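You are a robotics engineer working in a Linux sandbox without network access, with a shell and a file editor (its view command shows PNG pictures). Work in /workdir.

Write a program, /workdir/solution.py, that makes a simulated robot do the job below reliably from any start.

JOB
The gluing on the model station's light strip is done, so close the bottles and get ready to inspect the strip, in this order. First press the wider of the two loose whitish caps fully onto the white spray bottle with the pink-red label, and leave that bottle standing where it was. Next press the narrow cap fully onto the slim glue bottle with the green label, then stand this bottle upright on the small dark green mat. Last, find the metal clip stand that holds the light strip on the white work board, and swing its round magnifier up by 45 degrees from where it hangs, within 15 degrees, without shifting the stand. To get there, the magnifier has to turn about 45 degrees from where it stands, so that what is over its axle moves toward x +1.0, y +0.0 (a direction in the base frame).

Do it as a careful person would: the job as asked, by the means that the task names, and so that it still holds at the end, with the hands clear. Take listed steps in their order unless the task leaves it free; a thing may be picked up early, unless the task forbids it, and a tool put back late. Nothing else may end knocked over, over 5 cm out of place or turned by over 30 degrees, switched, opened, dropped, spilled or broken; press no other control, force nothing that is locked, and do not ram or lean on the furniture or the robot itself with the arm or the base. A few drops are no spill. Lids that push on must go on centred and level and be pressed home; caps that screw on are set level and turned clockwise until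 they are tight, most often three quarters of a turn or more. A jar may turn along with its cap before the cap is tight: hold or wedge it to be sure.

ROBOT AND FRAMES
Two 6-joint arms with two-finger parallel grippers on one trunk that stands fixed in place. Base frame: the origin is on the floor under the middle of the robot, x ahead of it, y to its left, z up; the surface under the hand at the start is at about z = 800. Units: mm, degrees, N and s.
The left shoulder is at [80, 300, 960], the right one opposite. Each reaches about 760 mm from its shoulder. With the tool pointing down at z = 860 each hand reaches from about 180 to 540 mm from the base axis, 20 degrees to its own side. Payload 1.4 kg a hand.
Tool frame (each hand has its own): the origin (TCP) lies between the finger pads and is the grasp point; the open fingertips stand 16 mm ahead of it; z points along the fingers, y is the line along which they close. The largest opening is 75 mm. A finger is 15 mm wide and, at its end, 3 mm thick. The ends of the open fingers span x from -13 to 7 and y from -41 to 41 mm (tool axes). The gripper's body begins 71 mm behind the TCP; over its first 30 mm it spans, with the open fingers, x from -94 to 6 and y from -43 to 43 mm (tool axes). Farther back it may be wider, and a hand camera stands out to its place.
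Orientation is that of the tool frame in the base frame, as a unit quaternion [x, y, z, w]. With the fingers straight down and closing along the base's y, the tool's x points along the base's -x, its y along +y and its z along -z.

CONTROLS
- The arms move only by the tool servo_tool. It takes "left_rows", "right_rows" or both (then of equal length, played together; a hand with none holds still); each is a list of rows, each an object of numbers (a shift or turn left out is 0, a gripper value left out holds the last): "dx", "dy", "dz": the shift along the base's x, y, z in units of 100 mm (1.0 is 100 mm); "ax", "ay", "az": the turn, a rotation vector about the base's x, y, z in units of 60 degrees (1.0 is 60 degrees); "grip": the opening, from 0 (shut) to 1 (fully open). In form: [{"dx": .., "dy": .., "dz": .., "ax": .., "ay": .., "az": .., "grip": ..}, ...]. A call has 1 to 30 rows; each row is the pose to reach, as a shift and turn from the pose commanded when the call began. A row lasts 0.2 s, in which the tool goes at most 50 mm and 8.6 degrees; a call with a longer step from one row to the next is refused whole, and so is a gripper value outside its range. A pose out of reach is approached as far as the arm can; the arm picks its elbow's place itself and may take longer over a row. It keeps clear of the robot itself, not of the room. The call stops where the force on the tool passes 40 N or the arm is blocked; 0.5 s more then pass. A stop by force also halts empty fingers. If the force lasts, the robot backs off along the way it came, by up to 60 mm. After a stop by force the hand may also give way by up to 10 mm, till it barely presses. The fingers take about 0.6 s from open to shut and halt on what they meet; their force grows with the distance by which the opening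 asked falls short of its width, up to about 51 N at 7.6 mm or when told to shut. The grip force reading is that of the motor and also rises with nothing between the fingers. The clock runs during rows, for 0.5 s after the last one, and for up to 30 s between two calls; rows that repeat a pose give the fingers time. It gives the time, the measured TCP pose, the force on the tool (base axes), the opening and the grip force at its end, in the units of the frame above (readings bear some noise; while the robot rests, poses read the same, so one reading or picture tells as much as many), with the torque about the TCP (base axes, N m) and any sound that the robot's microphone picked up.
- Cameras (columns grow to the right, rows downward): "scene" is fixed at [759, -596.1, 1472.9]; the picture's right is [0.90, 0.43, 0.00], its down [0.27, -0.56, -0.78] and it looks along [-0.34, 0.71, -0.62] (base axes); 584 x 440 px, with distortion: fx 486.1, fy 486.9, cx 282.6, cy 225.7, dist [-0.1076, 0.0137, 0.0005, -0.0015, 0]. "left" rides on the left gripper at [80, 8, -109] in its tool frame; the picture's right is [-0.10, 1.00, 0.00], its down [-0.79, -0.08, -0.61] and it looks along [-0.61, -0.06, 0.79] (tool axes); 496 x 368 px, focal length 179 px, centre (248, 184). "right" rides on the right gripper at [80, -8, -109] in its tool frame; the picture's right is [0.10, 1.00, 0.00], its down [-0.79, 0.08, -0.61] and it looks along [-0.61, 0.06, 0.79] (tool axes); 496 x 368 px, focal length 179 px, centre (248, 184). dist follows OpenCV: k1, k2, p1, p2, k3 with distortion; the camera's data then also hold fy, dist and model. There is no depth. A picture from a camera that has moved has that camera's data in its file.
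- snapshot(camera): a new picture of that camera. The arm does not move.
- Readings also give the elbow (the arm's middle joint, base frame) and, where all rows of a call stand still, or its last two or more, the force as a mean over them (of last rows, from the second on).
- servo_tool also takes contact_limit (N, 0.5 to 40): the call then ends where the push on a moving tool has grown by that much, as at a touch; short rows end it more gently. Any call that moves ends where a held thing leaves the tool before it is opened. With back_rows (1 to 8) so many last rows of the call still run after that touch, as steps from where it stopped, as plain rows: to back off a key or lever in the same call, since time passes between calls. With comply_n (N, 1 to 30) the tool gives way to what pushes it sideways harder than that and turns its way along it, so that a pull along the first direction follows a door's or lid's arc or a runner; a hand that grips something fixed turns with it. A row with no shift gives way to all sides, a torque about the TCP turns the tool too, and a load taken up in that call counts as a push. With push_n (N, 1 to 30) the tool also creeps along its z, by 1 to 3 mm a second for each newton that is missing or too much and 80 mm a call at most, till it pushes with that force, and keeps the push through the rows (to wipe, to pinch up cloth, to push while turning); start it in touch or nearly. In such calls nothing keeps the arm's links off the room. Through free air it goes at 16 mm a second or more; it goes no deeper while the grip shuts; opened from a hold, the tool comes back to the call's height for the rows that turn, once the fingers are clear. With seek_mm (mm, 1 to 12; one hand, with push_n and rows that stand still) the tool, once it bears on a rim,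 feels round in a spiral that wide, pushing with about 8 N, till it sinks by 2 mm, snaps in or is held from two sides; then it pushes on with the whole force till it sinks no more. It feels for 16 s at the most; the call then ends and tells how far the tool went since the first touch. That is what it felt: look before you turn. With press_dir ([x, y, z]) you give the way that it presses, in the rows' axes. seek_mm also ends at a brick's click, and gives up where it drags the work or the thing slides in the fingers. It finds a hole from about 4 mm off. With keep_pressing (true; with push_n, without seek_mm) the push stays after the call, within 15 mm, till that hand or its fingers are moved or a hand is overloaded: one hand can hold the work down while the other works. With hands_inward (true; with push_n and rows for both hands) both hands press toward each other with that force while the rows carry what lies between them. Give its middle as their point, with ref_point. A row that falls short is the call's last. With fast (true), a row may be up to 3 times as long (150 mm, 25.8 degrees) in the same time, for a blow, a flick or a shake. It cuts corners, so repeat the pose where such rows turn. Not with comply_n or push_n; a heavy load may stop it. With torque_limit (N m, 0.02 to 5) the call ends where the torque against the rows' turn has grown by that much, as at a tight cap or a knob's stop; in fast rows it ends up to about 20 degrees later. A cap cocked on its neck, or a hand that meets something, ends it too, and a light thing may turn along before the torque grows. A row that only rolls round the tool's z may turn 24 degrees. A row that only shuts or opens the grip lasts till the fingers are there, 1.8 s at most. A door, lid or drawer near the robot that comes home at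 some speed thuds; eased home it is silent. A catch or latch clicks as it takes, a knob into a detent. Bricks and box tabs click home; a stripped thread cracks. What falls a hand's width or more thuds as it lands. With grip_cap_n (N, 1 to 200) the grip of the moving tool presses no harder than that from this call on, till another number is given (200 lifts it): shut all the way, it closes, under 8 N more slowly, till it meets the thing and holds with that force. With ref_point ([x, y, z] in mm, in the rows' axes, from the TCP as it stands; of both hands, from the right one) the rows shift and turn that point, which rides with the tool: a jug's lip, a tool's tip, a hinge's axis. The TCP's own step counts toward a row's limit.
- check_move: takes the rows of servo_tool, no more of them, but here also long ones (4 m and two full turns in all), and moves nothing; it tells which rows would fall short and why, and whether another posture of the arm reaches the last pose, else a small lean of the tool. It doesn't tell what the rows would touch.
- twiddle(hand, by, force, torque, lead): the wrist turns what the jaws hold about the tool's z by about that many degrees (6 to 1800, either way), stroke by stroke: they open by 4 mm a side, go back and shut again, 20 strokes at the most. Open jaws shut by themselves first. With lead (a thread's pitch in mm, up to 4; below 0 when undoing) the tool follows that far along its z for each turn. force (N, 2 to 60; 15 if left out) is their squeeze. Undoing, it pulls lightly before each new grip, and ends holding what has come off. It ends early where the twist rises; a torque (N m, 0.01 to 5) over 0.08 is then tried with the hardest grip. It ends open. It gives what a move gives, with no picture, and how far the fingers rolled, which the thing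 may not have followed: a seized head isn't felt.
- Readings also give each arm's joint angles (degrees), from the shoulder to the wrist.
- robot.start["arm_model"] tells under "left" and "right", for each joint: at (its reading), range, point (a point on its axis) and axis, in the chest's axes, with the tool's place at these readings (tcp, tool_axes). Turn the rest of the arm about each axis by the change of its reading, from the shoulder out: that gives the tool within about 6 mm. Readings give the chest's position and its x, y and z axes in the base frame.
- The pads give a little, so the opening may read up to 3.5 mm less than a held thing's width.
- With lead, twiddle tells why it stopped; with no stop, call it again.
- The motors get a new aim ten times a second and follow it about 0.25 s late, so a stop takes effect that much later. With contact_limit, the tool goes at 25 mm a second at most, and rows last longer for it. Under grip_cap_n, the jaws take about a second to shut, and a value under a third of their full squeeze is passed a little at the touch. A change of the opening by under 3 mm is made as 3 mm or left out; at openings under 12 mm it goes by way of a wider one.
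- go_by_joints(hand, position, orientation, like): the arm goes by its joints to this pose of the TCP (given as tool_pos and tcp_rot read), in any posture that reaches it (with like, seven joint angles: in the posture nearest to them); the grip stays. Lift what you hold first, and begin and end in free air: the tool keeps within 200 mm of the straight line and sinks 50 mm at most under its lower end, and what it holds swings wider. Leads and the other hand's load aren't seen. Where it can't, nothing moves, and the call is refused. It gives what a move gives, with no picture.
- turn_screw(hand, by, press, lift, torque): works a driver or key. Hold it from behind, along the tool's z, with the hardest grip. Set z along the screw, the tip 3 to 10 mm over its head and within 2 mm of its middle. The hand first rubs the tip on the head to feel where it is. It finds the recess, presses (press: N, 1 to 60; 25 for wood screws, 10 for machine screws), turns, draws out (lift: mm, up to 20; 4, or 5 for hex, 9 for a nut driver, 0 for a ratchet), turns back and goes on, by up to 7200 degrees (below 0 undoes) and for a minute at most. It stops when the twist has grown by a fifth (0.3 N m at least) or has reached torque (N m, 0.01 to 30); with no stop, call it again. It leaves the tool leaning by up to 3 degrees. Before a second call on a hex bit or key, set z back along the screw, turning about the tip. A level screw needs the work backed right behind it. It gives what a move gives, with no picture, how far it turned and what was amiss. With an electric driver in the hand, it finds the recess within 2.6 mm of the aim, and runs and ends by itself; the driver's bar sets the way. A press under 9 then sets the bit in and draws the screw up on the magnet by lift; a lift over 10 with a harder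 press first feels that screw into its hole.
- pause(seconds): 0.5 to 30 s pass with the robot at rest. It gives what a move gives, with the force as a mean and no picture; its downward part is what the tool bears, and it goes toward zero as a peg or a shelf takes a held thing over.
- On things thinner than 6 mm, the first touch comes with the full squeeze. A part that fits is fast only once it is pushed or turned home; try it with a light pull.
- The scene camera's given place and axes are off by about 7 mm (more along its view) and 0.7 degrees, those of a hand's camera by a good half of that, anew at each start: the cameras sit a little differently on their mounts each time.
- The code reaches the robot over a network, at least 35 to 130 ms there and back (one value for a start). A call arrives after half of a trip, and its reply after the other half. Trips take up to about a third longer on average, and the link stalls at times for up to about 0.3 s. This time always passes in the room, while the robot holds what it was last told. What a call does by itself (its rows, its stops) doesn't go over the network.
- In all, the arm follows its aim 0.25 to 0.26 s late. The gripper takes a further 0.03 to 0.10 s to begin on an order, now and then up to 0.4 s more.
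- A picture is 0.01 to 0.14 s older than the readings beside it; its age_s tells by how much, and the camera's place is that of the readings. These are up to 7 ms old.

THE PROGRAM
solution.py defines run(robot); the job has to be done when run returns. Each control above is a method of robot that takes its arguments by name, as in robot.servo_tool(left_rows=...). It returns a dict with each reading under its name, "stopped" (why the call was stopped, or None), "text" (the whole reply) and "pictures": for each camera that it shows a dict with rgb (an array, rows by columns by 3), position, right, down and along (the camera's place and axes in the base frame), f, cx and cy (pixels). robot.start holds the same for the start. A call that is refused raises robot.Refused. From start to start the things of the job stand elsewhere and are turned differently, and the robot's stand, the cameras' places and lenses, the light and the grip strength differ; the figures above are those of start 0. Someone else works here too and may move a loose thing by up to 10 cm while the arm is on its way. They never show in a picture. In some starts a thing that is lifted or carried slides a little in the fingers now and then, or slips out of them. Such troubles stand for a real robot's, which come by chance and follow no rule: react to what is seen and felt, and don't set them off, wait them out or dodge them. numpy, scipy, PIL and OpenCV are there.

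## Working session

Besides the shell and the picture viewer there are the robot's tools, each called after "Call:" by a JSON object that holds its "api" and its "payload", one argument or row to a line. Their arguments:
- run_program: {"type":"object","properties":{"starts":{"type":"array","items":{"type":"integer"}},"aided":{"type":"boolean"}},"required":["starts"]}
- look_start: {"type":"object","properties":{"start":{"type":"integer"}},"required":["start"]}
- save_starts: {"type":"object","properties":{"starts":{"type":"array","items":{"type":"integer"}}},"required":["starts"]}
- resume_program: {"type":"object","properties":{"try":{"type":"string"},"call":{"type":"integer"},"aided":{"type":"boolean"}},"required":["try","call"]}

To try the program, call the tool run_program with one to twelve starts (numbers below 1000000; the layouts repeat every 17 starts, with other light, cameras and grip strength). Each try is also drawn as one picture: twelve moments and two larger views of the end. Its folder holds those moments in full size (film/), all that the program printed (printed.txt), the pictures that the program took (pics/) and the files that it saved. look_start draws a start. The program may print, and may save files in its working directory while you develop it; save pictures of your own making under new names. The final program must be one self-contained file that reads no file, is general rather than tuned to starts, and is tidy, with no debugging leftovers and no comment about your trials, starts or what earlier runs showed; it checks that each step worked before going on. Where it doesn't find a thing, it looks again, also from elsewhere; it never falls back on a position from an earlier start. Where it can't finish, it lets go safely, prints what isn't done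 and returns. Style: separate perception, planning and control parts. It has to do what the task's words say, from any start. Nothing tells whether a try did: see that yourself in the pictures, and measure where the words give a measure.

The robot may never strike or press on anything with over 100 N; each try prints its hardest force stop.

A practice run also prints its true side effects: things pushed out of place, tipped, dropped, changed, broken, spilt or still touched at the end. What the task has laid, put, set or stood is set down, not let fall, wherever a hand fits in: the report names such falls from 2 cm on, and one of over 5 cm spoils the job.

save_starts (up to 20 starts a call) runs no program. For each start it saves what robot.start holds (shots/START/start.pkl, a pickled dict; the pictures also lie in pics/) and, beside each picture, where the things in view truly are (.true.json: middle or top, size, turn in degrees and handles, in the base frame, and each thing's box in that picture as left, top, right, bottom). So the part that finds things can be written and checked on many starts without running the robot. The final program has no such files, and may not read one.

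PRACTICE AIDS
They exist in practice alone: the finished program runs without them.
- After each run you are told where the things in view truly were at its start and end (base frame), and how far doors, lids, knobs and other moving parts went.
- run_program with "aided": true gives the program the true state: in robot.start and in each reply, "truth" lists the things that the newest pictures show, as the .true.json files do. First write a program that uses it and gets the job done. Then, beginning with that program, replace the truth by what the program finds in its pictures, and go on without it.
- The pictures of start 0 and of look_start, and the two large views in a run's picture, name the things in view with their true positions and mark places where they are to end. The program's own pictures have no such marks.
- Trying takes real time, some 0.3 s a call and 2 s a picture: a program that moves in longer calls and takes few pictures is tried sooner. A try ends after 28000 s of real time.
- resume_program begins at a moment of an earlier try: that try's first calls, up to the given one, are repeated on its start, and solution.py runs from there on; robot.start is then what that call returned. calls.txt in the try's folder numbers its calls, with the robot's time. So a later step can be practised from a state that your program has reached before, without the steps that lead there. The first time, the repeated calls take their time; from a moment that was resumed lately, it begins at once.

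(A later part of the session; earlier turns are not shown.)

```bash
cd /workdir && cat src/20_view.py src/22_fit.py
```

```text
# ======================================================================================================================
# Perception
# ======================================================================================================================

def edge_slope(image):
    """The image's gradient, squashed so that a strong edge counts little more than a clear one."""
    soft = cv2.GaussianBlur(image, (0, 0), 0.9)
    slope = np.dstack([cv2.Sobel(soft, cv2.CV_32F, 1, 0), cv2.Sobel(soft, cv2.CV_32F, 0, 1)]) / 8
    return slope / np.sqrt((slope ** 2).sum(-1, keepdims=True) + 6.0 ** 2)


def sample(image, pixels):
    """Interpolated values on a two-dimensional array of pixels."""
    pixels = np.clip(pixels, -9, 9999).astype(np.float32)
    return cv2.remap(image, pixels[..., 0], pixels[..., 1], cv2.INTER_CUBIC, borderMode=cv2.BORDER_REPLICATE)


def circle(radius, normal, count):
    first = unit(np.cross(normal, [0.0, 0.0, 1.0] if abs(normal[2]) < 0.9 else [1.0, 0.0, 0.0]))
    around = np.linspace(0, 2 * np.pi, count, endpoint=False)[:, None]
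    return radius * (np.cos(around) * first + np.sin(around) * np.cross(normal, first))


class View:
    """One picture with the camera that took it, and a mask of the pixels that something known covers."""

    def __init__(self, picture):
        self.position = np.array(picture["position"], float)
        axes = np.array([picture["right"], picture["down"], picture["along"]], float)
        self.rotation = Rotation.from_matrix(axes.T).as_matrix()
        self.focal = np.array([picture["f"], picture.get("fy", picture["f"])], float)
        self.centre = np.array([picture["cx"], picture["cy"]], float) - 0.5
        self.dist = np.array(picture["dist"], float) if "dist" in picture else None
        colour = np.array(picture["rgb"][..., :3], np.float32)
        self.size = np.array(colour.shape[1::-1])
        self.hidden = np.zeros(colour.shape[:2], np.uint8)
        self.colour = colour * (130.0 / max(float(np.percentile(colour[..., 1], 85)), 30.0))
        self.pale = cv2.GaussianBlur(self.colour[..., 2] - 0.35 * self.colour[..., 0], (0, 0), 0.6)
        self.slope = edge_slope(self.pale)

    def copy(self):
        view = copy.copy(self)
        view.hidden = self.hidden.copy()
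        return view

    def project(self, points):
        local = (points - self.position) @ self.rotation
        xy = local[..., :2] / np.maximum(local[..., 2:], 1e-3)
        if self.dist is not None:
            k1, k2, p1, p2, k3 = self.dist
            x, y = xy[..., :1], xy[..., 1:]
            rr = np.minimum(x * x + y * y, 1.5)
            skew = np.concatenate([2 * p1 * x * y + p2 * (rr + 2 * x * x), p1 * (rr + 2 * y * y) + 2 * p2 * x * y], -1)
            xy = xy * (1 + rr * (k1 + rr * (k2 + rr * k3))) + skew
        return xy * self.focal + self.centre

    def depth(self, points):
        return (points - self.position) @ self.rotation[:, 2]

    def scale_at(self, point):
        """Millimetres that one pixel covers at a point."""
        return max(float(self.depth(point)), 10.0) / self.focal[0]

    def flatten(self, normals):
        """The directions in the picture of an outline's normals."""
        return unit((normals @ self.rotation)[:, :2])

    def lookup(self, image, pixels):
        """Nearest-pixel values, and which of the pixels are in plain view."""
        index = np.rint(np.clip(pixels, -1, self.size)).astype(int)
        inside = np.all((index >= 3) & (index < self.size - 3), -1)
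        x, y = np.minimum(index[..., 0], self.size[0] - 1), np.minimum(index[..., 1], self.size[1] - 1)
        return image[y, x], inside & (self.hidden[y, x] == 0)

    def sees(self, pixels):
        return self.lookup(self.hidden, pixels)[1]

    def share_seen(self, body):
        return float(self.sees(self.project(body.point(np.linspace(0, body.shape.height, 7)[:, None]))).mean())

    def cover(self, corners, convex=True):
        """Mask a polygon, or the hull of some points, with a rim of one pixel."""
        if self.depth(corners).min() > 5:
            pixels = np.rint(np.clip(self.project(corners), -2000, 2000) * 16).astype(np.int32)
            pixels = cv2.convexHull(pixels) if convex else pixels
            cv2.fillPoly(self.hidden, [pixels], 1, shift=4)
            cv2.polylines(self.hidden, [pixels], True, 1, 2, shift=4)

    def cover_body(self, body, margin=0.5):
        rings = [body.point(height) + circle(radius + margin, body.axis, 16) for radius, height in body.shape.profile]
        for lower, upper in zip(rings, rings[1:]):
            self.cover(np.vstack([lower, upper]))

    def cover_spheres(self, spheres):
        for sphere in spheres:
            self.cover(sphere[:3] + circle(sphere[3], unit(sphere[:3] - self.position), 12))


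def find_edges(view, image, pixels, normals, reach):
    """Along each normal, the offset to the steepest fall of the image near the pixel, and that fall."""
    steps = np.arange(-reach - 1, reach + 1.01, 0.25)
    lines = pixels[:, None] + steps[:, None] * normals[:, None]
    sideways = (normals @ [[0, 1], [-1, 0]])[:, None]
    profile = sum(sample(image, lines + k * sideways) for k in (-0.7, 0, 0.7)) / 3
    fall = profile[:, :-4] - profile[:, 4:]
    left, middle, right, steps = fall[:, :-2], fall[:, 1:-1], fall[:, 2:], steps[3:-3]
    merit = np.where((middle >= left) & (middle > right), middle * np.exp(-0.5 * (steps / reach) ** 2), -1)
    best = (np.arange(len(pixels)), merit.argmax(1))
    offset = steps[best[1]] + 0.125 * (left - right)[best] / np.minimum((left - 2 * middle + right)[best], -1e-6)
    found = (merit[best] > 0) & view.sees(pixels)
    return np.where(found, offset, 0), np.where(found, middle[best], 0)


def shift_jacobian(view, points, normals):
    """Pixels moved along the normals for each millimetre that the points shift."""
    moved = view.project(points[:, None] + 1e-3 * np.eye(3)) - view.project(points)[:, None]
    return (moved * normals[:, None]).sum(-1) / 1e-3


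def robust_step(jacobian, offsets, strengths, reach, prior_sd, prior_step):
    """One outlier-proof least-squares step: the step, each edge's weight, and the covariance."""
    prior = (0.5 / np.asarray(prior_sd)) ** 2
    step = np.zeros(jacobian.shape[1])
    for width in (reach, reach / 2, reach / 3, reach / 3, reach / 3):
        misfit = (offsets - jacobian @ step) / max(0.6, width)
        weights = np.clip((strengths - 2.5) / 6, 0, 1) / (1 + misfit ** 2) ** 2
        information = jacobian.T @ (jacobian * weights[:, None]) + np.diag(prior)
        step = np.linalg.solve(information, jacobian.T @ (weights * offsets) + prior * prior_step)
    return step, weights, 0.25 * np.linalg.inv(information)


def best_shift(view, slope, points, normals, shifts):
    """The shift of an outline that lays it best on falling edges, and its score."""
    scores = []
    for batch in np.array_split(shifts, 1 + len(shifts) // 2000):
        values, visible = view.lookup(slope, view.project(points + batch[:, None]))
        scores.append(-((values * normals).sum(-1) * visible).sum(1) / np.maximum(visible.sum(1), 0.6 * len(points)))
    scores = np.concatenate(scores)
    return shifts[scores.argmax()], float(scores.max())


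def search_grid(view, centre, reach):
    """Shifts up to reach: a pixel and a half apart across the line of sight, four percent apart along it."""
    sight = centre - view.position
    across = unit(np.cross(sight, view.rotation[:, 1]))
    ticks = span(reach, 1.5 * view.scale_at(centre))
    axes = [across, unit(np.cross(across, sight)), unit(sight)]
    return lattice(ticks, ticks, span(reach, 0.04 * length(sight))) @ axes


def coarse_outline(view, body):
    step = max(1.5 * view.scale_at(body.middle), body.shape.height / 20)
    points, normals = body.shape.outline(body.foot, body.axis, view.position, step)
    return points, view.flatten(normals)


def fit_body(view, guess, search=0.0, tilt_sd=2.0, shift_sd=(30.0, 30.0, 30.0)):
    """Fit a pale body's outline to a picture, starting within search mm of it."""
    shape, middle, axis, swell = guess.shape, guess.middle, guess.axis, 0.0
    for reach in (search, search / 4) if search else ():
        outline = coarse_outline(view, Body(shape, middle - axis * shape.height / 2, axis))
        middle = middle + best_shift(view, view.slope, *outline, search_grid(view, middle, reach))[0]
    for reach in (4, 3, 3, 2, 2, 1.5, 1.5):
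        step = max(1.5 * view.scale_at(middle), shape.height / 150)
        points, normals = shape.outline(middle - axis * shape.height / 2, axis, view.position, step)
        normals = view.flatten(normals)
        pixels = view.project(points) + swell * normals
        offsets, strengths = find_edges(view, view.pale, pixels, normals, reach)
        shifting = shift_jacobian(view, points, normals)
        jacobian = np.c_[shifting, np.radians(np.cross(points - middle, shifting)), np.ones(len(points))]
        prior_sd = np.r_[shift_sd, tilt_sd * np.ones(3), 0.15]
        back = np.r_[guess.middle - middle, np.degrees(np.cross(axis, guess.axis)), -swell]
        change, weights, covariance = robust_step(jacobian, offsets, strengths, reach, prior_sd, back)
        middle, axis, swell = middle + change[:3], turn(change[3:6]) @ axis, swell + change[6]
    visible = view.sees(pixels)
    quality = weights.sum() / max(visible.sum(), 0.4 * len(pixels))
    found = Body(shape, middle - axis * shape.height / 2, axis, quality, visible.mean(), covariance[3:5, 3:5])
    found.uv, found.w = pixels, weights  # DEV
    return found


def fit_base(view, known):
    """Fit a standing bottle by its base alone, for a camera so low that the rest stands before the room's clutter."""
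    view = view.copy()
    view.cover(np.vstack([known.point(height) + circle(known.shape.radius + 15, UP, 12) for height in (45, 130)]))
    ticks = span(10, view.scale_at(known.foot))
    shift = best_shift(view, view.slope, *coarse_outline(view, known), lattice(ticks, ticks, [0.0]))[0]
    return fit_body(view, Body(known.shape, known.foot + shift, UP), tilt_sd=0.1, shift_sd=(10.0, 10.0, 0.1))


def scan_bench(view, shape, middle, reach, tile=50.0):
    """The best match of a standing shape in each tile of the bench around a point, best first."""
    matches = []
    for offset in lattice(span(reach[0] - tile / 2, tile), span(reach[1] - tile / 2, tile), [0.0]):
        body = Body(shape, level(middle) + offset + BENCH_HEIGHT * UP, UP)
        if view.depth(body.middle) > 60 and np.all(np.abs(view.project(body.middle) - view.centre) < 0.6 * view.size):
            ticks = span(tile / 2, max(1.1 * view.scale_at(body.middle), 1.3))
            shift, score = best_shift(view, view.slope, *coarse_outline(view, body), lattice(ticks, ticks, [0.0]))
            matches.append(Body(shape, body.foot + shift, UP, score))
    return sorted(matches, key=lambda match: -match.quality)


def locate(views, shape, middle=BENCH_MIDDLE, reach=BENCH_REACH):
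    """The place of a standing shape on which these pictures agree best, or None; and its match in each."""
    scans = [scan_bench(view, shape, middle, reach) for view in views]
    best, best_support = None, 0.05
    for candidate in [match for scan in scans for match in scan[:4]]:
        near = [next((match for match in scan if length(match.foot - candidate.foot) < 30), None) for scan in scans]
        support = sum(view.share_seen(match) * max(match.quality - 0.45, -0.15) / view.scale_at(match.middle)
                      for view, match in zip(views, near) if match)
        if 2 * support > best_support:
            best, best_support = near, 2 * support
    if best is None:
        return None, []
    matches = [match if match and match.quality > 0.4 else None for match in best]
    weights = [(match.quality - 0.4) / view.scale_at(match.middle) for view, match in zip(views, matches) if match]
    foot = np.average([match.foot for match in matches if match], 0, weights)
    return Body(shape, foot, UP, best_support), matches


def refind(view, known, reach):
    """A body that stands within reach of its known place, measured anew; or None."""
    for match in scan_bench(view, known.shape, known.foot, (reach, reach))[:3]:
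        if match.quality > 0.3:
            body = fit_body(view, match, search=12.0, tilt_sd=4.0 if known.shape.height > 50 else 1.0)
            if body.quality > 0.45 and body.seen > 0.4 and abs(body.foot[2] - BENCH_HEIGHT) < 35:
                return body
    return None


def find_any_bottle(view, shapes):
    """The bottle that a picture shows best, measured in full; or None."""
    matches = [match for shape in shapes if shape.height > 50
               for match in scan_bench(view, shape, BENCH_MIDDLE, BENCH_REACH)[:1]]
    bottles = [fit_body(view, match, search=25.0, tilt_sd=4.0) for match in matches]
    bottles = [bottle for bottle in bottles if bottle.quality > 0.55 and bottle.seen > 0.7 and bottle.tilt < 10
               and abs(bottle.foot[2] - BENCH_HEIGHT) < 35]
    return min(bottles, key=lambda bottle: np.trace(bottle.tilt_covariance), default=None)


def measure_cap_gap(view, bottle, closure):
    """How far above its seat the cap is on a bottle, and how well that matches the picture."""
    cap = Body(closure.cap, bottle.point(closure.seat), bottle.axis)
    points, normals = cap.shape.outline(cap.foot, cap.axis, view.position, view.scale_at(cap.middle))
    upper = (points - cap.foot) @ cap.axis > 0.3 * cap.shape.height
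    points, normals = points[upper], view.flatten(normals[upper])
    gaps = np.arange(-4.0, 28.0, 0.25)
    pixels = view.project(points + gaps[:, None, None] * cap.axis)
    scores = -((sample(view.slope, pixels) * normals).sum(-1) * view.sees(pixels)).mean(1)
    return float(gaps[scores.argmax()]), float(scores.max())


def mat_evidence(view, points):
    """For a grid of points: whether the picture is dark green there (1 or -1), and how it brightens along x and y."""
    pixels = view.project(points)
    red, green, blue = np.moveaxis(cv2.medianBlur(sample(view.colour, pixels), 5), -1, 0)
    dark_green = np.where((green > 1.05 * red) & (green > 1.02 * blue) & (green < 75), 1.0, -1.0)
    slope = edge_slope(100 * np.log(np.clip(green, 0, 90) + 10))
    return (np.dstack([dark_green, slope[..., ::-1]]) * view.sees(pixels)[..., None]).astype(np.float32)


def find_mat(view, cell=4.0):
    """The small dark green mat, or None. It is darker than what lies before and beside it."""
    xs, ys = span(BENCH_REACH[0] + 120, cell), span(BENCH_REACH[1] + 80, cell)
    points = (BENCH_MIDDLE + lattice(xs, ys, [MAT_THICKNESS])).reshape(len(xs), len(ys), 3)
    evidence = mat_evidence(view, points)
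    ticks = span(length(MAT_SIZE) / 2 + cell, cell)
    offsets = lattice(ticks, ticks, [0.0]).reshape(len(ticks), len(ticks), 3)
    best, best_score = None, 0.7
    for yaw in range(-90, 90, 3):
        mat = Mat(np.zeros(3), heading(yaw + 90), heading(yaw))
        inside = np.clip(mat.margin(offsets) / cell + 0.5, 0, 1)
        outward = -np.dstack(np.gradient(inside)) * (offsets @ mat.across < MAT_SIZE[1] / 2 - 2 * cell)[..., None]
        kernel = np.dstack([inside / inside.sum(), outward / np.linalg.norm(outward, axis=-1).sum()])
        scores = sum(cv2.filter2D(evidence[..., k], -1, kernel[..., k], borderType=0) for k in range(3))
        if scores.max() > best_score:
            best_score = scores.max()
            best = Mat(points[scores > best_score - 0.02].mean(0), mat.along, mat.across)
            best.score = best_score  # DEV
    return best


def line_field(view):
    """At each pixel, the doubled direction across lines and edges of either sign, scaled by how distinct they are."""
    tones = cv2.GaussianBlur(np.log(view.colour + 20), (0, 0), 0.6)
    gx, gy = cv2.Sobel(tones, cv2.CV_32F, 1, 0) / 8, cv2.Sobel(tones, cv2.CV_32F, 0, 1) / 8
    tensor = np.dstack([(gx * gx - gy * gy).mean(-1), (2 * gx * gy).mean(-1), (gx * gx + gy * gy).mean(-1)])
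    tensor = cv2.GaussianBlur(tensor, (0, 0), 1.0)
    return tensor[..., :2] / (tensor[..., 2:] + 0.03 ** 2)


def ring_scores(view, field, middles, normal, count=48):
    """For each middle, how well lines in the picture follow the rim of the magnifier's lens."""
    rim = circle(LENS_RADIUS, normal, count) + 0.4 * RING_THICKNESS * normal
    scores = []
    for batch in np.array_split(middles, 1 + len(middles) // 5000):
        pixels = view.project(batch[:, None] + rim)
        along = unit(np.roll(pixels, 1, 1) - np.roll(pixels, -1, 1))
        across = np.stack([along[..., 1] ** 2 - along[..., 0] ** 2, -2 * along[..., 0] * along[..., 1]], -1)
        visible = view.sees(pixels)
        agreement = (sample(field, pixels) * across).sum(-1) * visible
        scores.append(agreement.sum(1) / np.maximum(visible.sum(1), 0.8 * count))
    return np.concatenate(scores)


def fit_ring(view, guess, search):
    """The magnifier near a guess, at the same angle, and its score."""
    field = line_field(view)
    middles = guess.middle + search_grid(view, guess.middle, search)
    middle = middles[ring_scores(view, field, middles, guess.normal).argmax()]
    middles = middle + search_grid(view, middle, 20 * view.scale_at(middle)) / 4
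    scores = ring_scores(view, field, middles, guess.normal, 96)
    weights = np.maximum(scores - 0.9 * scores.max(), 0) + 1e-9
    return Magnifier(guess.hinge + weights @ middles / weights.sum() - guess.middle, guess.angle), float(scores.max())


def find_magnifier(views, around, reach=(150.0, 180.0), cell=3.0):
    """The place of the hanging magnifier near a point on which these pictures agree best, and its score."""
    ticks = span(reach[0], cell), span(reach[1], cell), RING_HEIGHT + span(20, 5.0)
    middles, total = level(around) + lattice(*ticks), 0.0
    for view in views:
        scores = ring_scores(view, line_field(view), middles, RING_NORMAL, 32) * (view.depth(middles) > 120)
        total = total + maximum_filter(scores.reshape([len(tick) for tick in ticks]), (3, 3, 1))
    guess = Magnifier(middles[total.argmax()] - RING_ARM)
    fits = [fit_ring(view, guess, 8.0) for view in views]
    return Magnifier(np.mean([ring.hinge for ring, _ in fits], 0)), float(np.mean([score for _, score in fits]))


def measure_swing(view, hinge):
    """The magnifier at the angle about a known hinge that matches a picture best, and its score."""
    field, matches = line_field(view), []
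    for angle in np.arange(-6.0, 80.0, 2.0):
        ring = Magnifier(hinge, angle)
        outward = unit(ring.middle - hinge)
        axes = [outward, HINGE_AXIS, np.cross(HINGE_AXIS, outward)]
        middles = ring.middle + lattice(span(7.5, 1.5), span(7.5, 1.5), [-1.2, 0, 1.2]) @ axes
        matches.append((ring, float(ring_scores(view, field, middles, ring.normal).max())))
    return max(matches, key=lambda match: match[1])
```

```bash
cd /workdir && cat src/24_finger.py src/26_bench.py src/30_plan.py
```

```text
# A finger's two edges as its own camera sees them, in tool axes; y counts outward from the pad.
FINGER_FRONT = np.array([(6.7, 2.3, 15), (6.7, 3.9, 9), (6.5, 6.5, -2.5), (6.4, 7.8, -9), (6.6, 9.5, -15.3),
                         (6.5, 13.7, -24.7), (6.2, 17.5, -32.8), (6.3, 23.5, -47.8), (6.3, 27, -62)])
FINGER_BACK = np.array([(2.7, 0, 16.1), (-5.5, 0, 15), (-11.6, 0.1, 9.2), (-20, 0.4, 0.7), (-27.8, 0.9, -8.1),
                        (-32, 0.9, -14.7), (-60, 1, -62)])


def finger_edge(edge, side, opening):
    return (edge + [0, opening / 2, 0]) * [1, side, 1]


def finger_outline(eye, opening):
    """Points along the ends of both fingers' edges and their outward normals, in tool axes."""
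    points, normals = [], []
    for side in (-1, 1):
        for edge, outward in ((FINGER_FRONT[:-2], side), (FINGER_BACK[:-1], -side)):
            corners = finger_edge(edge, side, opening)
            for a, b in zip(corners, corners[1:]):
                normal = unit(np.cross(b - a, a - eye))
                count = int(length(np.cross(b - a, unit(a - eye))))
                points += [a + (b - a) * (k + 0.5) / count for k in range(count)]
                normals += [normal * np.sign(normal[1] * outward)] * count
    return np.array(points), np.array(normals)


def camera_mount_error(view, tcp, rotation, opening):
    """How far a hand's camera sits from its stated place (tool axes), by the open fingers; and the fit's quality."""
    dark = cv2.GaussianBlur(0.5 * view.colour[..., 2] - view.colour[..., 0], (0, 0), 0.6)
    points, normals = finger_outline((view.position - tcp) @ rotation, opening)
    points, normals = tcp + points @ rotation.T, view.flatten(normals @ rotation.T)
    shift = best_shift(view, edge_slope(dark), points, normals, search_grid(view, tcp, 18.0))[0]
    swell, roll = 0.0, 0.0
    sight = unit(tcp - view.position)
    for reach in (4, 3, 2, 2, 1.5, 1.5):
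        moved = tcp + shift + (points - tcp) @ turn(roll * sight).T
        offsets, strengths = find_edges(view, dark, view.project(moved) + swell * normals, normals, reach)
        shifting = shift_jacobian(view, moved, normals)
        jacobian = np.c_[shifting, np.radians(np.cross(moved - tcp - shift, shifting)) @ sight, np.ones(len(points))]
        back = -np.r_[shift, roll, swell]
        change, weights, _ = robust_step(jacobian, offsets, strengths, reach, [10, 10, 10, 0.4, 0.2], back)
        shift, roll, swell = shift + change[:3], roll + change[3], swell + change[4]
    return -shift @ rotation, weights.mean()


def cover_gripper(view, tcp, rotation, opening):
    """Mask what a gripper's fingers and body hide from its own camera."""
    for side in (-1, 1):
        finger = np.vstack([finger_edge(FINGER_FRONT, side, opening), finger_edge(FINGER_BACK, side, opening)[::-1]])
        view.cover(tcp + finger @ rotation.T, convex=False)
    for half_width, near, far in ((27 + opening / 2, -54, -74), (50, -60, -140)):
        view.cover(tcp + lattice([7], [-half_width, half_width], [near, far]) @ rotation.T)


class Bench:
    """What has been seen on the bench so far."""

    def __init__(self):
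        self.shapes = [SPRAY.bottle, GLUE.bottle, SPRAY.cap, GLUE.cap]  # all that stands loose, the larger first
        self.bodies = {}
        self.mat = None
        self.magnifier = None

    def put(self, body):
        self.shapes = sorted([shape for shape in self.shapes if shape.name != body.name] + [body.shape],
                             key=lambda shape: -shape.height)
        self.bodies[body.name] = body

    def take(self, name):
        self.shapes = [shape for shape in self.shapes if shape.name != name]
        self.bodies.pop(name, None)

    def locate_all(self, views):
        """Place everything by what these pictures agree on. Returns the names of the things not found."""
        views, missing = [view.copy() for view in views], set()
        for shape in self.shapes:
            body, matches = locate(views, shape)
            if body is None:
                missing.add(shape.name)
                continue
            self.bodies[shape.name] = body
            for view, match in zip(views, matches):
                view.cover_body(match or body, 2.0)
        return missing

    def refresh(self, view):
        """Measure anew all that stands in plain view. Returns the names of the things found."""
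        view, found = view.copy(), set()
        for shape in self.shapes:
            known = self.bodies.get(shape.name)
            if known is None:
                continue
            if view.share_seen(known) > 0.5 and view.depth(known.middle) < 420:
                body = refind(view, known, 25.0) or refind(view, known, 125.0)
                if body is not None:
                    self.bodies[shape.name] = body
                    found.add(shape.name)
            view.cover_body(self.bodies[shape.name], 1.5)
        return found

    def cover_others(self, view, name):
        for body in self.bodies.values():
            if body.name != name:
                view.cover_body(body, 1.5)

    def obstacles(self, *ignored):
        """Upright cylinders that hold what is in the way: rows of x, y, top and radius."""
        rows = [np.r_[body.point(height), radius] for body in self.bodies.values() if body.name not in ignored
                for radius, height in body.shape.profile]
        if self.mat is not None:
            for setback, top in WORK_BOARD:
                middle = self.mat.middle + self.mat.across * (MAT_SIZE[1] / 2 + setback + 5000)
                rows.append(np.r_[middle[:2], BENCH_HEIGHT + top, 5000])
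        if self.magnifier is not None:
            rows.append(np.r_[self.magnifier.hinge + 20 * UP, 35])
            if "magnifier" not in ignored:
                rows.append(np.r_[self.magnifier.middle + RING_RADIUS * UP, RING_RADIUS + 2])
        return np.array(rows).reshape(-1, 4)


# ======================================================================================================================
# Planning
# ======================================================================================================================

class Setback(Exception):
    """Something did not go as expected, so the step has to be begun anew."""


class Kinematics:
    """Forward and inverse kinematics of one arm in the base frame."""

    MOVING = [0, 1, 3, 4, 5, 6]

    def __init__(self, model, chest_position, chest_axes):
        to_base = np.array(chest_axes, float).T
        self.zero = np.array(model["at"], float)[self.MOVING]
        self.limits = np.array(model["range"], float)[self.MOVING]
        self.points = np.array(model["point"], float)[self.MOVING] @ to_base.T + chest_position
        self.axes = unit(np.array(model["axis"], float)[self.MOVING] @ to_base.T)
        self.tcp = to_base @ np.array(model["tcp"], float) + chest_position
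        self.tool = Rotation.from_matrix(to_base @ np.array(model["tool_axes"], float).T).as_matrix()

    def chain(self, joints):
        """Tool position and axes, and each joint's point and axis."""
        steps = turn(self.axes * (joints - self.zero)[:, None])
        rotation, shift, points, axes = np.eye(3), np.zeros(3), [], []
        for step, point, axis in zip(steps, self.points, self.axes):
            points.append(rotation @ point + shift)
            axes.append(rotation @ axis)
            rotation = rotation @ step
            shift = points[-1] - rotation @ point
        return rotation @ self.tcp + shift, rotation @ self.tool, np.array(points), np.array(axes)

    def forward(self, joints):
        return self.chain(joints)[:2]

    def inverse(self, position, rotation, seed, margin, offsets=0.0):
        """Joint angles for a pose, this far inside their ranges; None if it is out of reach."""
        low, high = self.limits[:, 0] + margin, self.limits[:, 1] - margin
        low[2] += 3 * margin
        joints = np.array(seed, float)
        for _ in range(40):
            at, axes_now, points, axes = self.chain(joints + offsets)
            error = np.r_[position - at, 200 * np.radians(turn_of(rotation @ axes_now.T))]
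            if length(error) < 0.02:
                return joints
            jacobian = np.vstack([np.cross(axes, at - points).T, 200 * axes.T])
            step = np.degrees(np.linalg.solve(jacobian.T @ jacobian + 25 * np.eye(6), jacobian.T @ error))
            moved = np.clip(joints + step * min(1.0, 20 / np.abs(step).max()), low, high)
            if np.abs(moved - joints).max() < 1e-3:
                break
            joints = moved
        return None


FULL_OPENING = 75.0
CAMERA_PLACE = np.array([80.0, 0.0, -109.0])
LOOKOUT_HEIGHT = BENCH_HEIGHT + 165.0  # the fingers pass well over the bottles
GRIP_LEAD = 4.0  # a cap's axis lies this far ahead of the tool's point, in the middle of the pads


def hand_spheres(opening, held=None):
    """Spheres that hold a hand, its camera and its load: rows of x, y, z and radius in tool axes."""
    rows = [(80, 0, -112, 24), (50, 0, -125, 14), (20, 0, -135, 14),
            (-44, 0, -115, 40), (-44, 0, -160, 42), (-90, 0, -166, 40)]
    rows += [(x, y, -82, 17) for x in (-79, -44, -9) for y in (-42, -14, 14, 42)]
    for z in (13, 6, -2, -10, -20, -30, -42, -54):
        back = np.interp(-z, -FINGER_BACK[1:, 2], FINGER_BACK[1:, 0])
        radius = max(2.5, np.interp(-z, -FINGER_FRONT[:, 2], FINGER_FRONT[:, 1]) / 2)
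        rows += [(x, side * (opening / 2 + radius), z, radius)
                 for side in (-1, 1) for x in np.linspace(back + radius, 7 - radius, 3)]
    if held is not None:
        radius = held.shape.radius
        rows += [(*held.point(height), radius) for height in np.linspace(radius / 2, held.shape.height - radius / 2, 6)]
    return np.array(rows, float)


def placed_spheres(spheres, poses):
    return np.vstack([np.c_[position + spheres[:, :3] @ rotation.T, spheres[:, 3]] for position, rotation in poses])


def clearance(spheres, obstacles):
    """The least gap between spheres and upright cylinders."""
    if not len(obstacles):
        return np.inf
    beside = np.linalg.norm(spheres[:, None, :2] - obstacles[:, :2], axis=-1) - obstacles[:, 3]
    above = spheres[:, None, 2] - obstacles[:, 2]
    return float((np.hypot(np.maximum(beside, 0), np.maximum(above, 0)) - spheres[:, 3:]).min())


def sight_clearance(pose, body, obstacles):
    """How far other things keep from the hand camera's line of sight through a body."""
    eye = pose[0] + pose[1] @ CAMERA_PLACE
    points = body.middle + np.arange(-100.0, 101.0, 10.0)[:, None] * unit(body.middle - eye)
    points = points[points[:, 2] > BENCH_HEIGHT]
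    return clearance(np.c_[points, np.full(len(points), body.shape.radius)], obstacles[obstacles[:, 3] < 20])


def straight(start, goal, step):
    """Poses along the straight way from one pose to another, at most step mm and a quarter as many degrees apart."""
    swing = turn_of(goal[1] @ start[1].T)
    count = max(1, int(np.ceil(max(length(goal[0] - start[0]), 4 * length(swing)) / step)))
    shares = np.arange(1, count + 1) / count
    return [(start[0] + share * (goal[0] - start[0]), turn(share * swing) @ start[1]) for share in shares]


def shifted(pose, shift):
    return pose[0] + shift, pose[1]


def plan_route(arm, goal, obstacles, step, wanted=25.0):
    """Poses that take a hand clear of everything to a goal: directly, else by way of a height or a side step."""
    start, spheres = arm.pose, hand_spheres(arm.opening, arm.held)
    at_ends = min(clearance(placed_spheres(spheres, [pose]), obstacles) for pose in (start, goal))
    aside = np.cross(UP, unit(level(goal[0] - start[0])))
    ways = [[goal]]
    for bend in (-180, -120, -60, 60, 120, 180):
        halfway = (start[0] + goal[0]) / 2 + bend * aside, turn(turn_of(goal[1] @ start[1].T) / 2) @ start[1]
        ways.append([halfway, goal])
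    for height, back in lattice(BENCH_HEIGHT + np.array([80, 110, 140, 170, 200, 230]), [0, 40, 80, 130]):
        rises = [max(height - pose[0][2], 0) for pose in (start, goal)]
        ways.append([shifted(pose, rise * UP - min(back, 2 * rise) * heading(arm.bearing(pose[0])))
                     for pose, rise in zip((start, goal), rises)] + [goal])
    routes = []
    for way in ways:
        poses = [pose for leg in zip([start] + way, way) for pose in straight(*leg, step)]
        gaps = np.array([clearance(placed_spheres(spheres, [pose]), obstacles) for pose in poses])
        from_ends = np.array([min(length(pose[0] - start[0]), length(pose[0] - goal[0])) for pose in poses])
        shortfall = np.maximum(np.minimum(wanted, at_ends + from_ends / 4) - gaps, 0).max()
        if gaps.min() > min(at_ends - 2, 3):
            climb = max(pose[0][2] for pose in poses) - max(start[0][2], goal[0][2])
            routes.append((len(poses) * step + 40 * shortfall + (1 if arm.held is None else 4) * max(climb, 0), poses))
    for _, poses in sorted(routes, key=lambda route: route[0]):
        if arm.trace(poses) is not None:
            return poses
    raise Setback(f"the {arm.name} hand has no clear way")


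def plan_lookout(arm, point, distance=50.0):
    """A pose over the bottles' height, this far short of a point, from which a hand's camera sees it well."""
    yaw = arm.bearing(point)
    for back, pitch in lattice(distance + np.array([0, 40, 80, 120, 160]), [30, 35, 40]):
        pose = level(point) - back * heading(yaw) + LOOKOUT_HEIGHT * UP, tool_rotation(yaw, pitch)
        if arm.solve(*pose, margin=5.0) is not None:
            return pose
    raise Setback(f"the {arm.name} hand cannot get a view")


def opening_for(shape):
    return 2 * shape.radius + (22 if shape.radius > 10 else 16)


def grip_pose(foot, height, rotation):
    """The pose that has an upright thing in the middle of the pads, at this height over its foot."""
    return foot + height * UP - GRIP_LEAD * unit(level(rotation[:, 2])), rotation


def plan_stance(arm, body, height, pitch, opening, obstacles, rise, push=0.0):
    """The best way to turn a hand at this pitch for work on a body, coming down by rise: its cost and its rotation."""
    spheres, stances = hand_spheres(opening), []
    for swerve in range(-84, 85, 12):
        pose = grip_pose(body.foot, height, tool_rotation(arm.bearing(body.foot) + swerve, pitch))
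        gap = clearance(placed_spheres(spheres, [shifted(pose, up * UP) for up in (0, rise / 2, rise)]), obstacles)
        cost = 0.2 * abs(swerve) + 1.5 * max(20 - gap, 0) + 0.7 * max(8 - sight_clearance(pose, body, obstacles), 0)
        if gap > 3:
            stances.append((cost, pose))
    for cost, pose in sorted(stances, key=lambda stance: stance[0]):
        if arm.can_push(pose, push) and arm.solve(*shifted(pose, rise * UP)) is not None:
            return cost + 0.02 * max(length(level(pose[0] - arm.base)) - 450, 0), pose[1]
    return np.inf, None


def plan_cap_pick(arm, cap, closure, pitch, obstacles):
    return plan_stance(arm, cap, closure.grip_height, pitch, opening_for(cap.shape), obstacles, rise=28.0)


def plan_cap_press(arm, bottle, closure, pitch, obstacles):
    rise = closure.bottle.height - closure.seat + 15
    return plan_stance(arm, bottle, closure.seat + closure.grip_height, pitch, opening_for(closure.cap), obstacles,
                       rise=rise, push=PRESS_LIMIT)


def plan_capping(arms, closure, bench):
    """The arm and the pitch that suit both the cap and its bottle best."""
    cap, bottle = bench.bodies[closure.cap.name], bench.bodies[closure.bottle.name]
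    options = [(abs(pitch - 30) * 1.5
                + plan_cap_pick(arm, cap, closure, pitch, bench.obstacles(cap.name))[0]
                + plan_cap_press(arm, bottle, closure, pitch, bench.obstacles(cap.name, bottle.name))[0], arm, pitch)
               for arm in arms for pitch in (25, 30, 35, 40, 45)]
    cost, arm, pitch = min(options, key=lambda option: option[0])
    if cost == np.inf:
        raise Setback(f"no hand can bring the {cap.name} to its bottle")
    return arm, pitch


def plan_bottle_grip(arm, bottle, pitch, obstacles):
    return plan_stance(arm, bottle, CARRY_GRIP_HEIGHT, pitch, opening_for(bottle.shape), obstacles, rise=30.0)


def plan_mat_spot(arm, shape, pitch, bench):
    """The best spot on the mat for a bottle: its cost, the foot's place and the hand's rotation."""
    mat, obstacles, best = bench.mat, bench.obstacles(shape.name), (np.inf, None, None)
    for along, across in sorted(lattice(span(60, 20), [-24, -12, 0]), key=length):
        foot = mat.middle + along * mat.along + across * mat.across
        off_middle = 0.25 * abs(along) + 0.5 * abs(across)
        if off_middle < best[0]:
            cost, rotation = plan_bottle_grip(arm, Body(shape, foot, UP), pitch, obstacles)
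            best = min(best, (cost + off_middle, foot, rotation), key=lambda spot: spot[0])
    return best


def plan_carry(arms, bottle, bench):
    """The arm and the pitch that suit both a bottle and the mat best."""
    options = []
    for arm in arms:
        for pitch in (40, 45, 50, 55, 60):
            cost = 0.5 * abs(pitch - 45) + plan_bottle_grip(arm, bottle, pitch, bench.obstacles(bottle.name))[0]
            if cost < min([option[0] for option in options], default=np.inf):
                options.append((cost + plan_mat_spot(arm, bottle.shape, pitch, bench)[0], arm, pitch))
    cost, arm, pitch = min(options, key=lambda option: option[0], default=(np.inf, None, None))
    if cost == np.inf:
        raise Setback(f"no hand can bring the {bottle.name} to the mat")
    return arm, pitch


def plan_ring_view(arm, point, distance, yaw):
    """A pose whose camera, just over the bottles' height, sees the magnifier at a slant, so that its rim is bold."""
    for back in distance + np.array([0, 30, 60, 90]):
        pose = level(point) - back * heading(yaw) + (LOOKOUT_HEIGHT + 15) * UP, tool_rotation(yaw, 55)
        if arm.solve(*pose, margin=5.0) is not None:
            return pose
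    raise Setback(f"the {arm.name} hand cannot get a view")


def ring_grip_pose(ring, rotation, back=0.0):
    """The pose with the jaws across the magnifier, or this far short of it."""
    return ring.middle + rotation @ [3.0, 0.0, 2.0 - back], rotation


def plan_stroke(arm, pose, ring, goal):
    """Angles and poses that turn the gripped magnifier toward the goal, as far as the arm reaches."""
    stroke, pivot = [], ring.hinge + PIVOT_SHIFT
    for angle in np.linspace(ring.angle, goal, 2 + int(abs(goal - ring.angle) / 4))[1:]:
        swung = turn(HINGE_AXIS * (angle - ring.angle))
        bear_down = BEAR_DOWN * min(abs(angle - ring.angle) / 12, 1) * UP
        turned = pivot + swung @ (pose[0] - pivot) - bear_down, swung @ pose[1]
        if arm.solve(*turned, margin=7.0) is None:
            break
        stroke.append((angle, turned))
    return stroke


def plan_ring_grip(arm, ring, goal, obstacles):
    """How to turn the hand for a grip on the magnifier: just flat enough to reach the goal, if there is room."""
    bench_height = ring.hinge[2] + RING_ARM[2] - RING_HEIGHT + BENCH_HEIGHT
    obstacles = np.vstack([obstacles[obstacles[:, 3] < 20], [0, 0, bench_height, 5000]])
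    best, best_left = None, np.inf
    for pitch in range(56, 120, 2):
        pose = ring_grip_pose(ring, ring.swung @ tool_rotation(RING_YAW, pitch))
        if clearance(placed_spheres(hand_spheres(FULL_OPENING), [pose]), obstacles) > 14 and arm.solve(*pose) is not None:
            left = min((abs(goal - angle) for angle, _ in plan_stroke(arm, pose, ring, goal)), default=np.inf)
            if left < best_left:
                best, best_left = pose[1], left
    if best is None:
        raise Setback("the magnifier is out of reach")
    return best
```

```bash
cd /workdir && cat src/40_arm.py
```

```text
# ======================================================================================================================
# Control
# ======================================================================================================================

class Arm:
    """One arm with its gripper and camera. Its poses are the readings, corrected by what its camera has shown."""

    FRICTION_LAG = np.array([0.2, 0.55, 0.45, 0.38, 0.25, 0.2])  # how far each joint stays behind its aim
    STIFFNESS = np.radians([80.0, 80.0, 80.0, 10.0, 10.0, 10.0]) * 1000  # N mm for each degree

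    def __init__(self, robot, name):
        start = robot.start
        self.robot, self.name = robot, name
        self.kinematics = Kinematics(start["arm_model"][name], start["chest position"], start["chest axes"])
        self.base = self.kinematics.points[0]
        self.side = np.sign(self.base[1])
        self.offsets, self.offset_covariance = np.zeros(6), np.eye(3) * 3.0 ** 2
        self.held = None  # the body between the jaws, in tool axes
        self.sounds = []
        self.read(start)
        self.aim, self.aim_known = self.joints, True
        view = View(start["pictures"][name])
        tcp, rotation = self.pose
        self.camera_position, self.camera_rotation = (view.position - tcp) @ rotation, rotation.T @ view.rotation
        self.camera_checked = False
        self.check_camera(view)

    def read(self, reply):
        rough = np.array(reply[f"{self.name}_joint angles"], float)[Kinematics.MOVING]
        rotation = Rotation.from_quat(reply[f"{self.name}_tcp_rot"]).as_matrix()
        exact = self.kinematics.inverse(np.array(reply[f"{self.name}_tool_pos"], float), rotation, rough, -5.0)
        self.joints = exact if exact is not None and np.abs(exact - rough).max() < 2 else rough
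        self.opening = float(reply[f"{self.name}_gripper_width"])
        self.sounds += re.findall("snap|pop|thud", str(reply.get("heard", "")))

    @property
    def pose(self):
        return self.kinematics.forward(self.joints + self.offsets)

    @property
    def load(self):
        """The held body in the base frame."""
        return self.held.placed(*self.pose)

    def pose_for_load(self, foot, rotation):
        """The pose, turned about like this, in which the held body stands upright on that foot."""
        rotation = turn_onto(rotation @ self.held.axis, UP) @ rotation
        return foot - rotation @ self.held.foot, rotation

    def bearing(self, point):
        return yaw_of(point - self.base)

    def spheres(self):
        """Spheres that hold the whole arm."""
        points = self.kinematics.chain(self.joints + self.offsets)[2]
        links = np.vstack([np.linspace(a, b, 9) for a, b in zip(points[:4], points[1:5])])
        hand = placed_spheres(hand_spheres(self.opening, self.held), [self.pose])
        return np.vstack([np.c_[links, np.full(len(links), 50.0)], hand + [0, 0, 0, 8]])

    def solve(self, position, rotation, seed=None, margin=3.0):
        """The joint readings at which the tool truly has this pose, or None."""
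        seed = np.r_[-self.bearing(position), self.kinematics.zero[1:]] if seed is None else seed
        return self.kinematics.inverse(position, rotation, seed, margin, self.offsets)

    def trace(self, poses, margin=1.5):
        """The joint readings along a row of poses, or None if one is out of reach."""
        path = [self.joints]
        for pose in poses:
            path.append(self.solve(*pose, path[-1], margin))
            if path[-1] is None:
                return None
        return path[1:]

    def bend_for(self, joints, point, force):
        """How far ahead of these joints to aim so that the tool exerts this force at this point."""
        _, _, points, axes = self.kinematics.chain(joints + self.offsets)
        return np.cross(axes, point - points) @ force / self.STIFFNESS

    def can_push(self, pose, force):
        joints = self.solve(*pose)
        if joints is None:
            return False
        aim = joints + self.bend_for(joints, pose[0], -force * UP)
        return bool(np.all((aim > self.kinematics.limits[:, 0] + 1) & (aim < self.kinematics.limits[:, 1] - 1)))

    def mount(self, view):
        tcp, rotation = self.pose
        view.position, view.rotation = tcp + rotation @ self.camera_position, rotation @ self.camera_rotation

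    def check_camera(self, view):
        """Find the camera's true place on the hand from its view of the open fingers."""
        error, quality = camera_mount_error(view, *self.pose, self.opening)
        if quality > 0.6:
            self.camera_position, self.camera_checked = self.camera_position + error, True
            self.mount(view)

    def look(self):
        """A new view from this hand's camera; if it holds something, also a check of where that sits in the jaws."""
        reply = self.robot.snapshot(camera=self.name)
        self.sounds += re.findall("snap|pop|thud", str(reply.get("heard", "")))
        view = View(reply["pictures"][self.name])
        self.mount(view)
        if not self.camera_checked and self.opening > 60 and self.held is None:
            self.check_camera(view)
        cover_gripper(view, *self.pose, self.opening)
        if self.held is not None:
            self.check_load(view)
            view.cover_body(self.load)
        return view

    def check_load(self, view):
        """Note how far the held body has slid down in the jaws."""
        load = self.load
        found = fit_body(view, load, tilt_sd=1.0, shift_sd=(0.05, 0.05, 3.0))
        if found.quality > 0.6:
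            self.held.foot = self.held.foot + (found.foot - load.foot) @ load.axis * self.held.axis

    def learn_plumb(self, view, bottle):
        """Correct the wrist's offsets, and the view, so that a standing bottle is upright. Returns that bottle."""
        seen = bottle.relative_to(*self.pose)
        axes = self.kinematics.chain(self.joints + self.offsets)[3][3:, :2].T
        spread = self.offset_covariance + np.eye(3) * 0.2 ** 2
        noise = 2 * bottle.tilt_covariance + np.eye(2) * 0.3 ** 2
        gain = spread @ axes.T @ np.linalg.inv(axes @ spread @ axes.T + noise)
        self.offsets[3:] += gain @ np.degrees(np.cross(bottle.axis, UP))[:2]
        self.offset_covariance = spread - gain @ axes @ spread
        self.mount(view)
        return seen.placed(*self.pose)

    def play(self, aims, opening=None, **options):
        """Run through joint aims, a row each unless they lie too far apart."""
        dense = [self.aim]
        for aim in aims:
            (p0, r0), (p1, r1) = self.kinematics.forward(dense[-1]), self.kinematics.forward(aim)
            count = 1 + int(max(length(p1 - p0) / 45, length(turn_of(r1 @ r0.T)) / 7.5))
            dense += list(np.linspace(dense[-1], aim, count + 1)[1:])
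        for first in range(1, len(dense), 30):
            origin, axes = self.kinematics.forward(self.aim)
            rows = []
            for aim in dense[first:first + 30]:
                position, rotation = self.kinematics.forward(aim)
                values = np.r_[(position - origin) / 100, turn_of(rotation @ axes.T) / 60]
                rows.append(dict(zip(("dx", "dy", "dz", "ax", "ay", "az"), values.tolist())))
                if opening is not None:
                    rows[-1]["grip"] = float(np.clip(opening / FULL_OPENING, 0, 1))
            try:
                reply = self.robot.servo_tool(**{f"{self.name}_rows": rows}, **options)
            except self.robot.Refused as refusal:
                raise Setback(f"a move was refused: {refusal}") from refusal
            self.read(reply)
            self.aim = aim
            if reply["stopped"]:
                self.aim, self.aim_known = self.joints, False
                raise Setback(f"the {self.name} arm was stopped: {reply['stopped']}")

    def follow(self, poses, loaded=False):
        """Take the tool through these poses, aiming each joint ahead by its friction lag, or by all it lags now."""
        path = self.trace(poses, margin=0.5)
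        if path is None:
            raise Setback(f"a pose is out of the {self.name} arm's reach")
        aims, lead = [], np.clip(self.aim - self.joints, -self.FRICTION_LAG, self.FRICTION_LAG)
        sag = np.clip(self.aim - self.joints - lead, -1.5, 1.5) if loaded else 0.0
        for before, joints in zip([self.joints] + path, path):
            lead = np.clip(lead + 6 * (joints - before), -self.FRICTION_LAG, self.FRICTION_LAG)
            aims.append(joints + lead + sag)
        self.play(aims)
        return lead

    def travel(self, goal, obstacles, step=28.0):
        """Go through free air to a pose, easing into it."""
        poses = plan_route(self, goal, obstacles, step)
        lead = self.follow(poses[:-1] + straight(([self.pose] + poses)[-2], goal, step / 3))
        if not self.aim_known:
            self.aim, self.aim_known = self.joints + lead, True

    def slide(self, position, rotation=None, step=4.0):
        """Go slowly and straight to a pose close by."""
        start = self.pose
        self.follow(straight(start, (position, start[1] if rotation is None else rotation), step))

    def push(self, pose, lead, force):
        """Aim so that the held body is pressed down with this force while the tool has this pose."""
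        joints = self.solve(*pose, self.joints, 0.5)
        if joints is None:
            raise Setback(f"the {self.name} arm cannot press there")
        aim = joints + lead + self.bend_for(joints, self.held.placed(*pose).foot, -force * UP)
        count = 1 + int(length(self.kinematics.forward(aim)[0] - self.kinematics.forward(self.aim)[0]) / 8)
        self.play(list(np.linspace(self.aim, aim, count + 1)[1:]) + [aim] * 3)

    def open_to(self, opening):
        self.held = None
        self.play([self.aim] * 2, opening)

    def shut(self, force):
        self.play([self.aim] * 2, 0.0, grip_cap_n=force)
```

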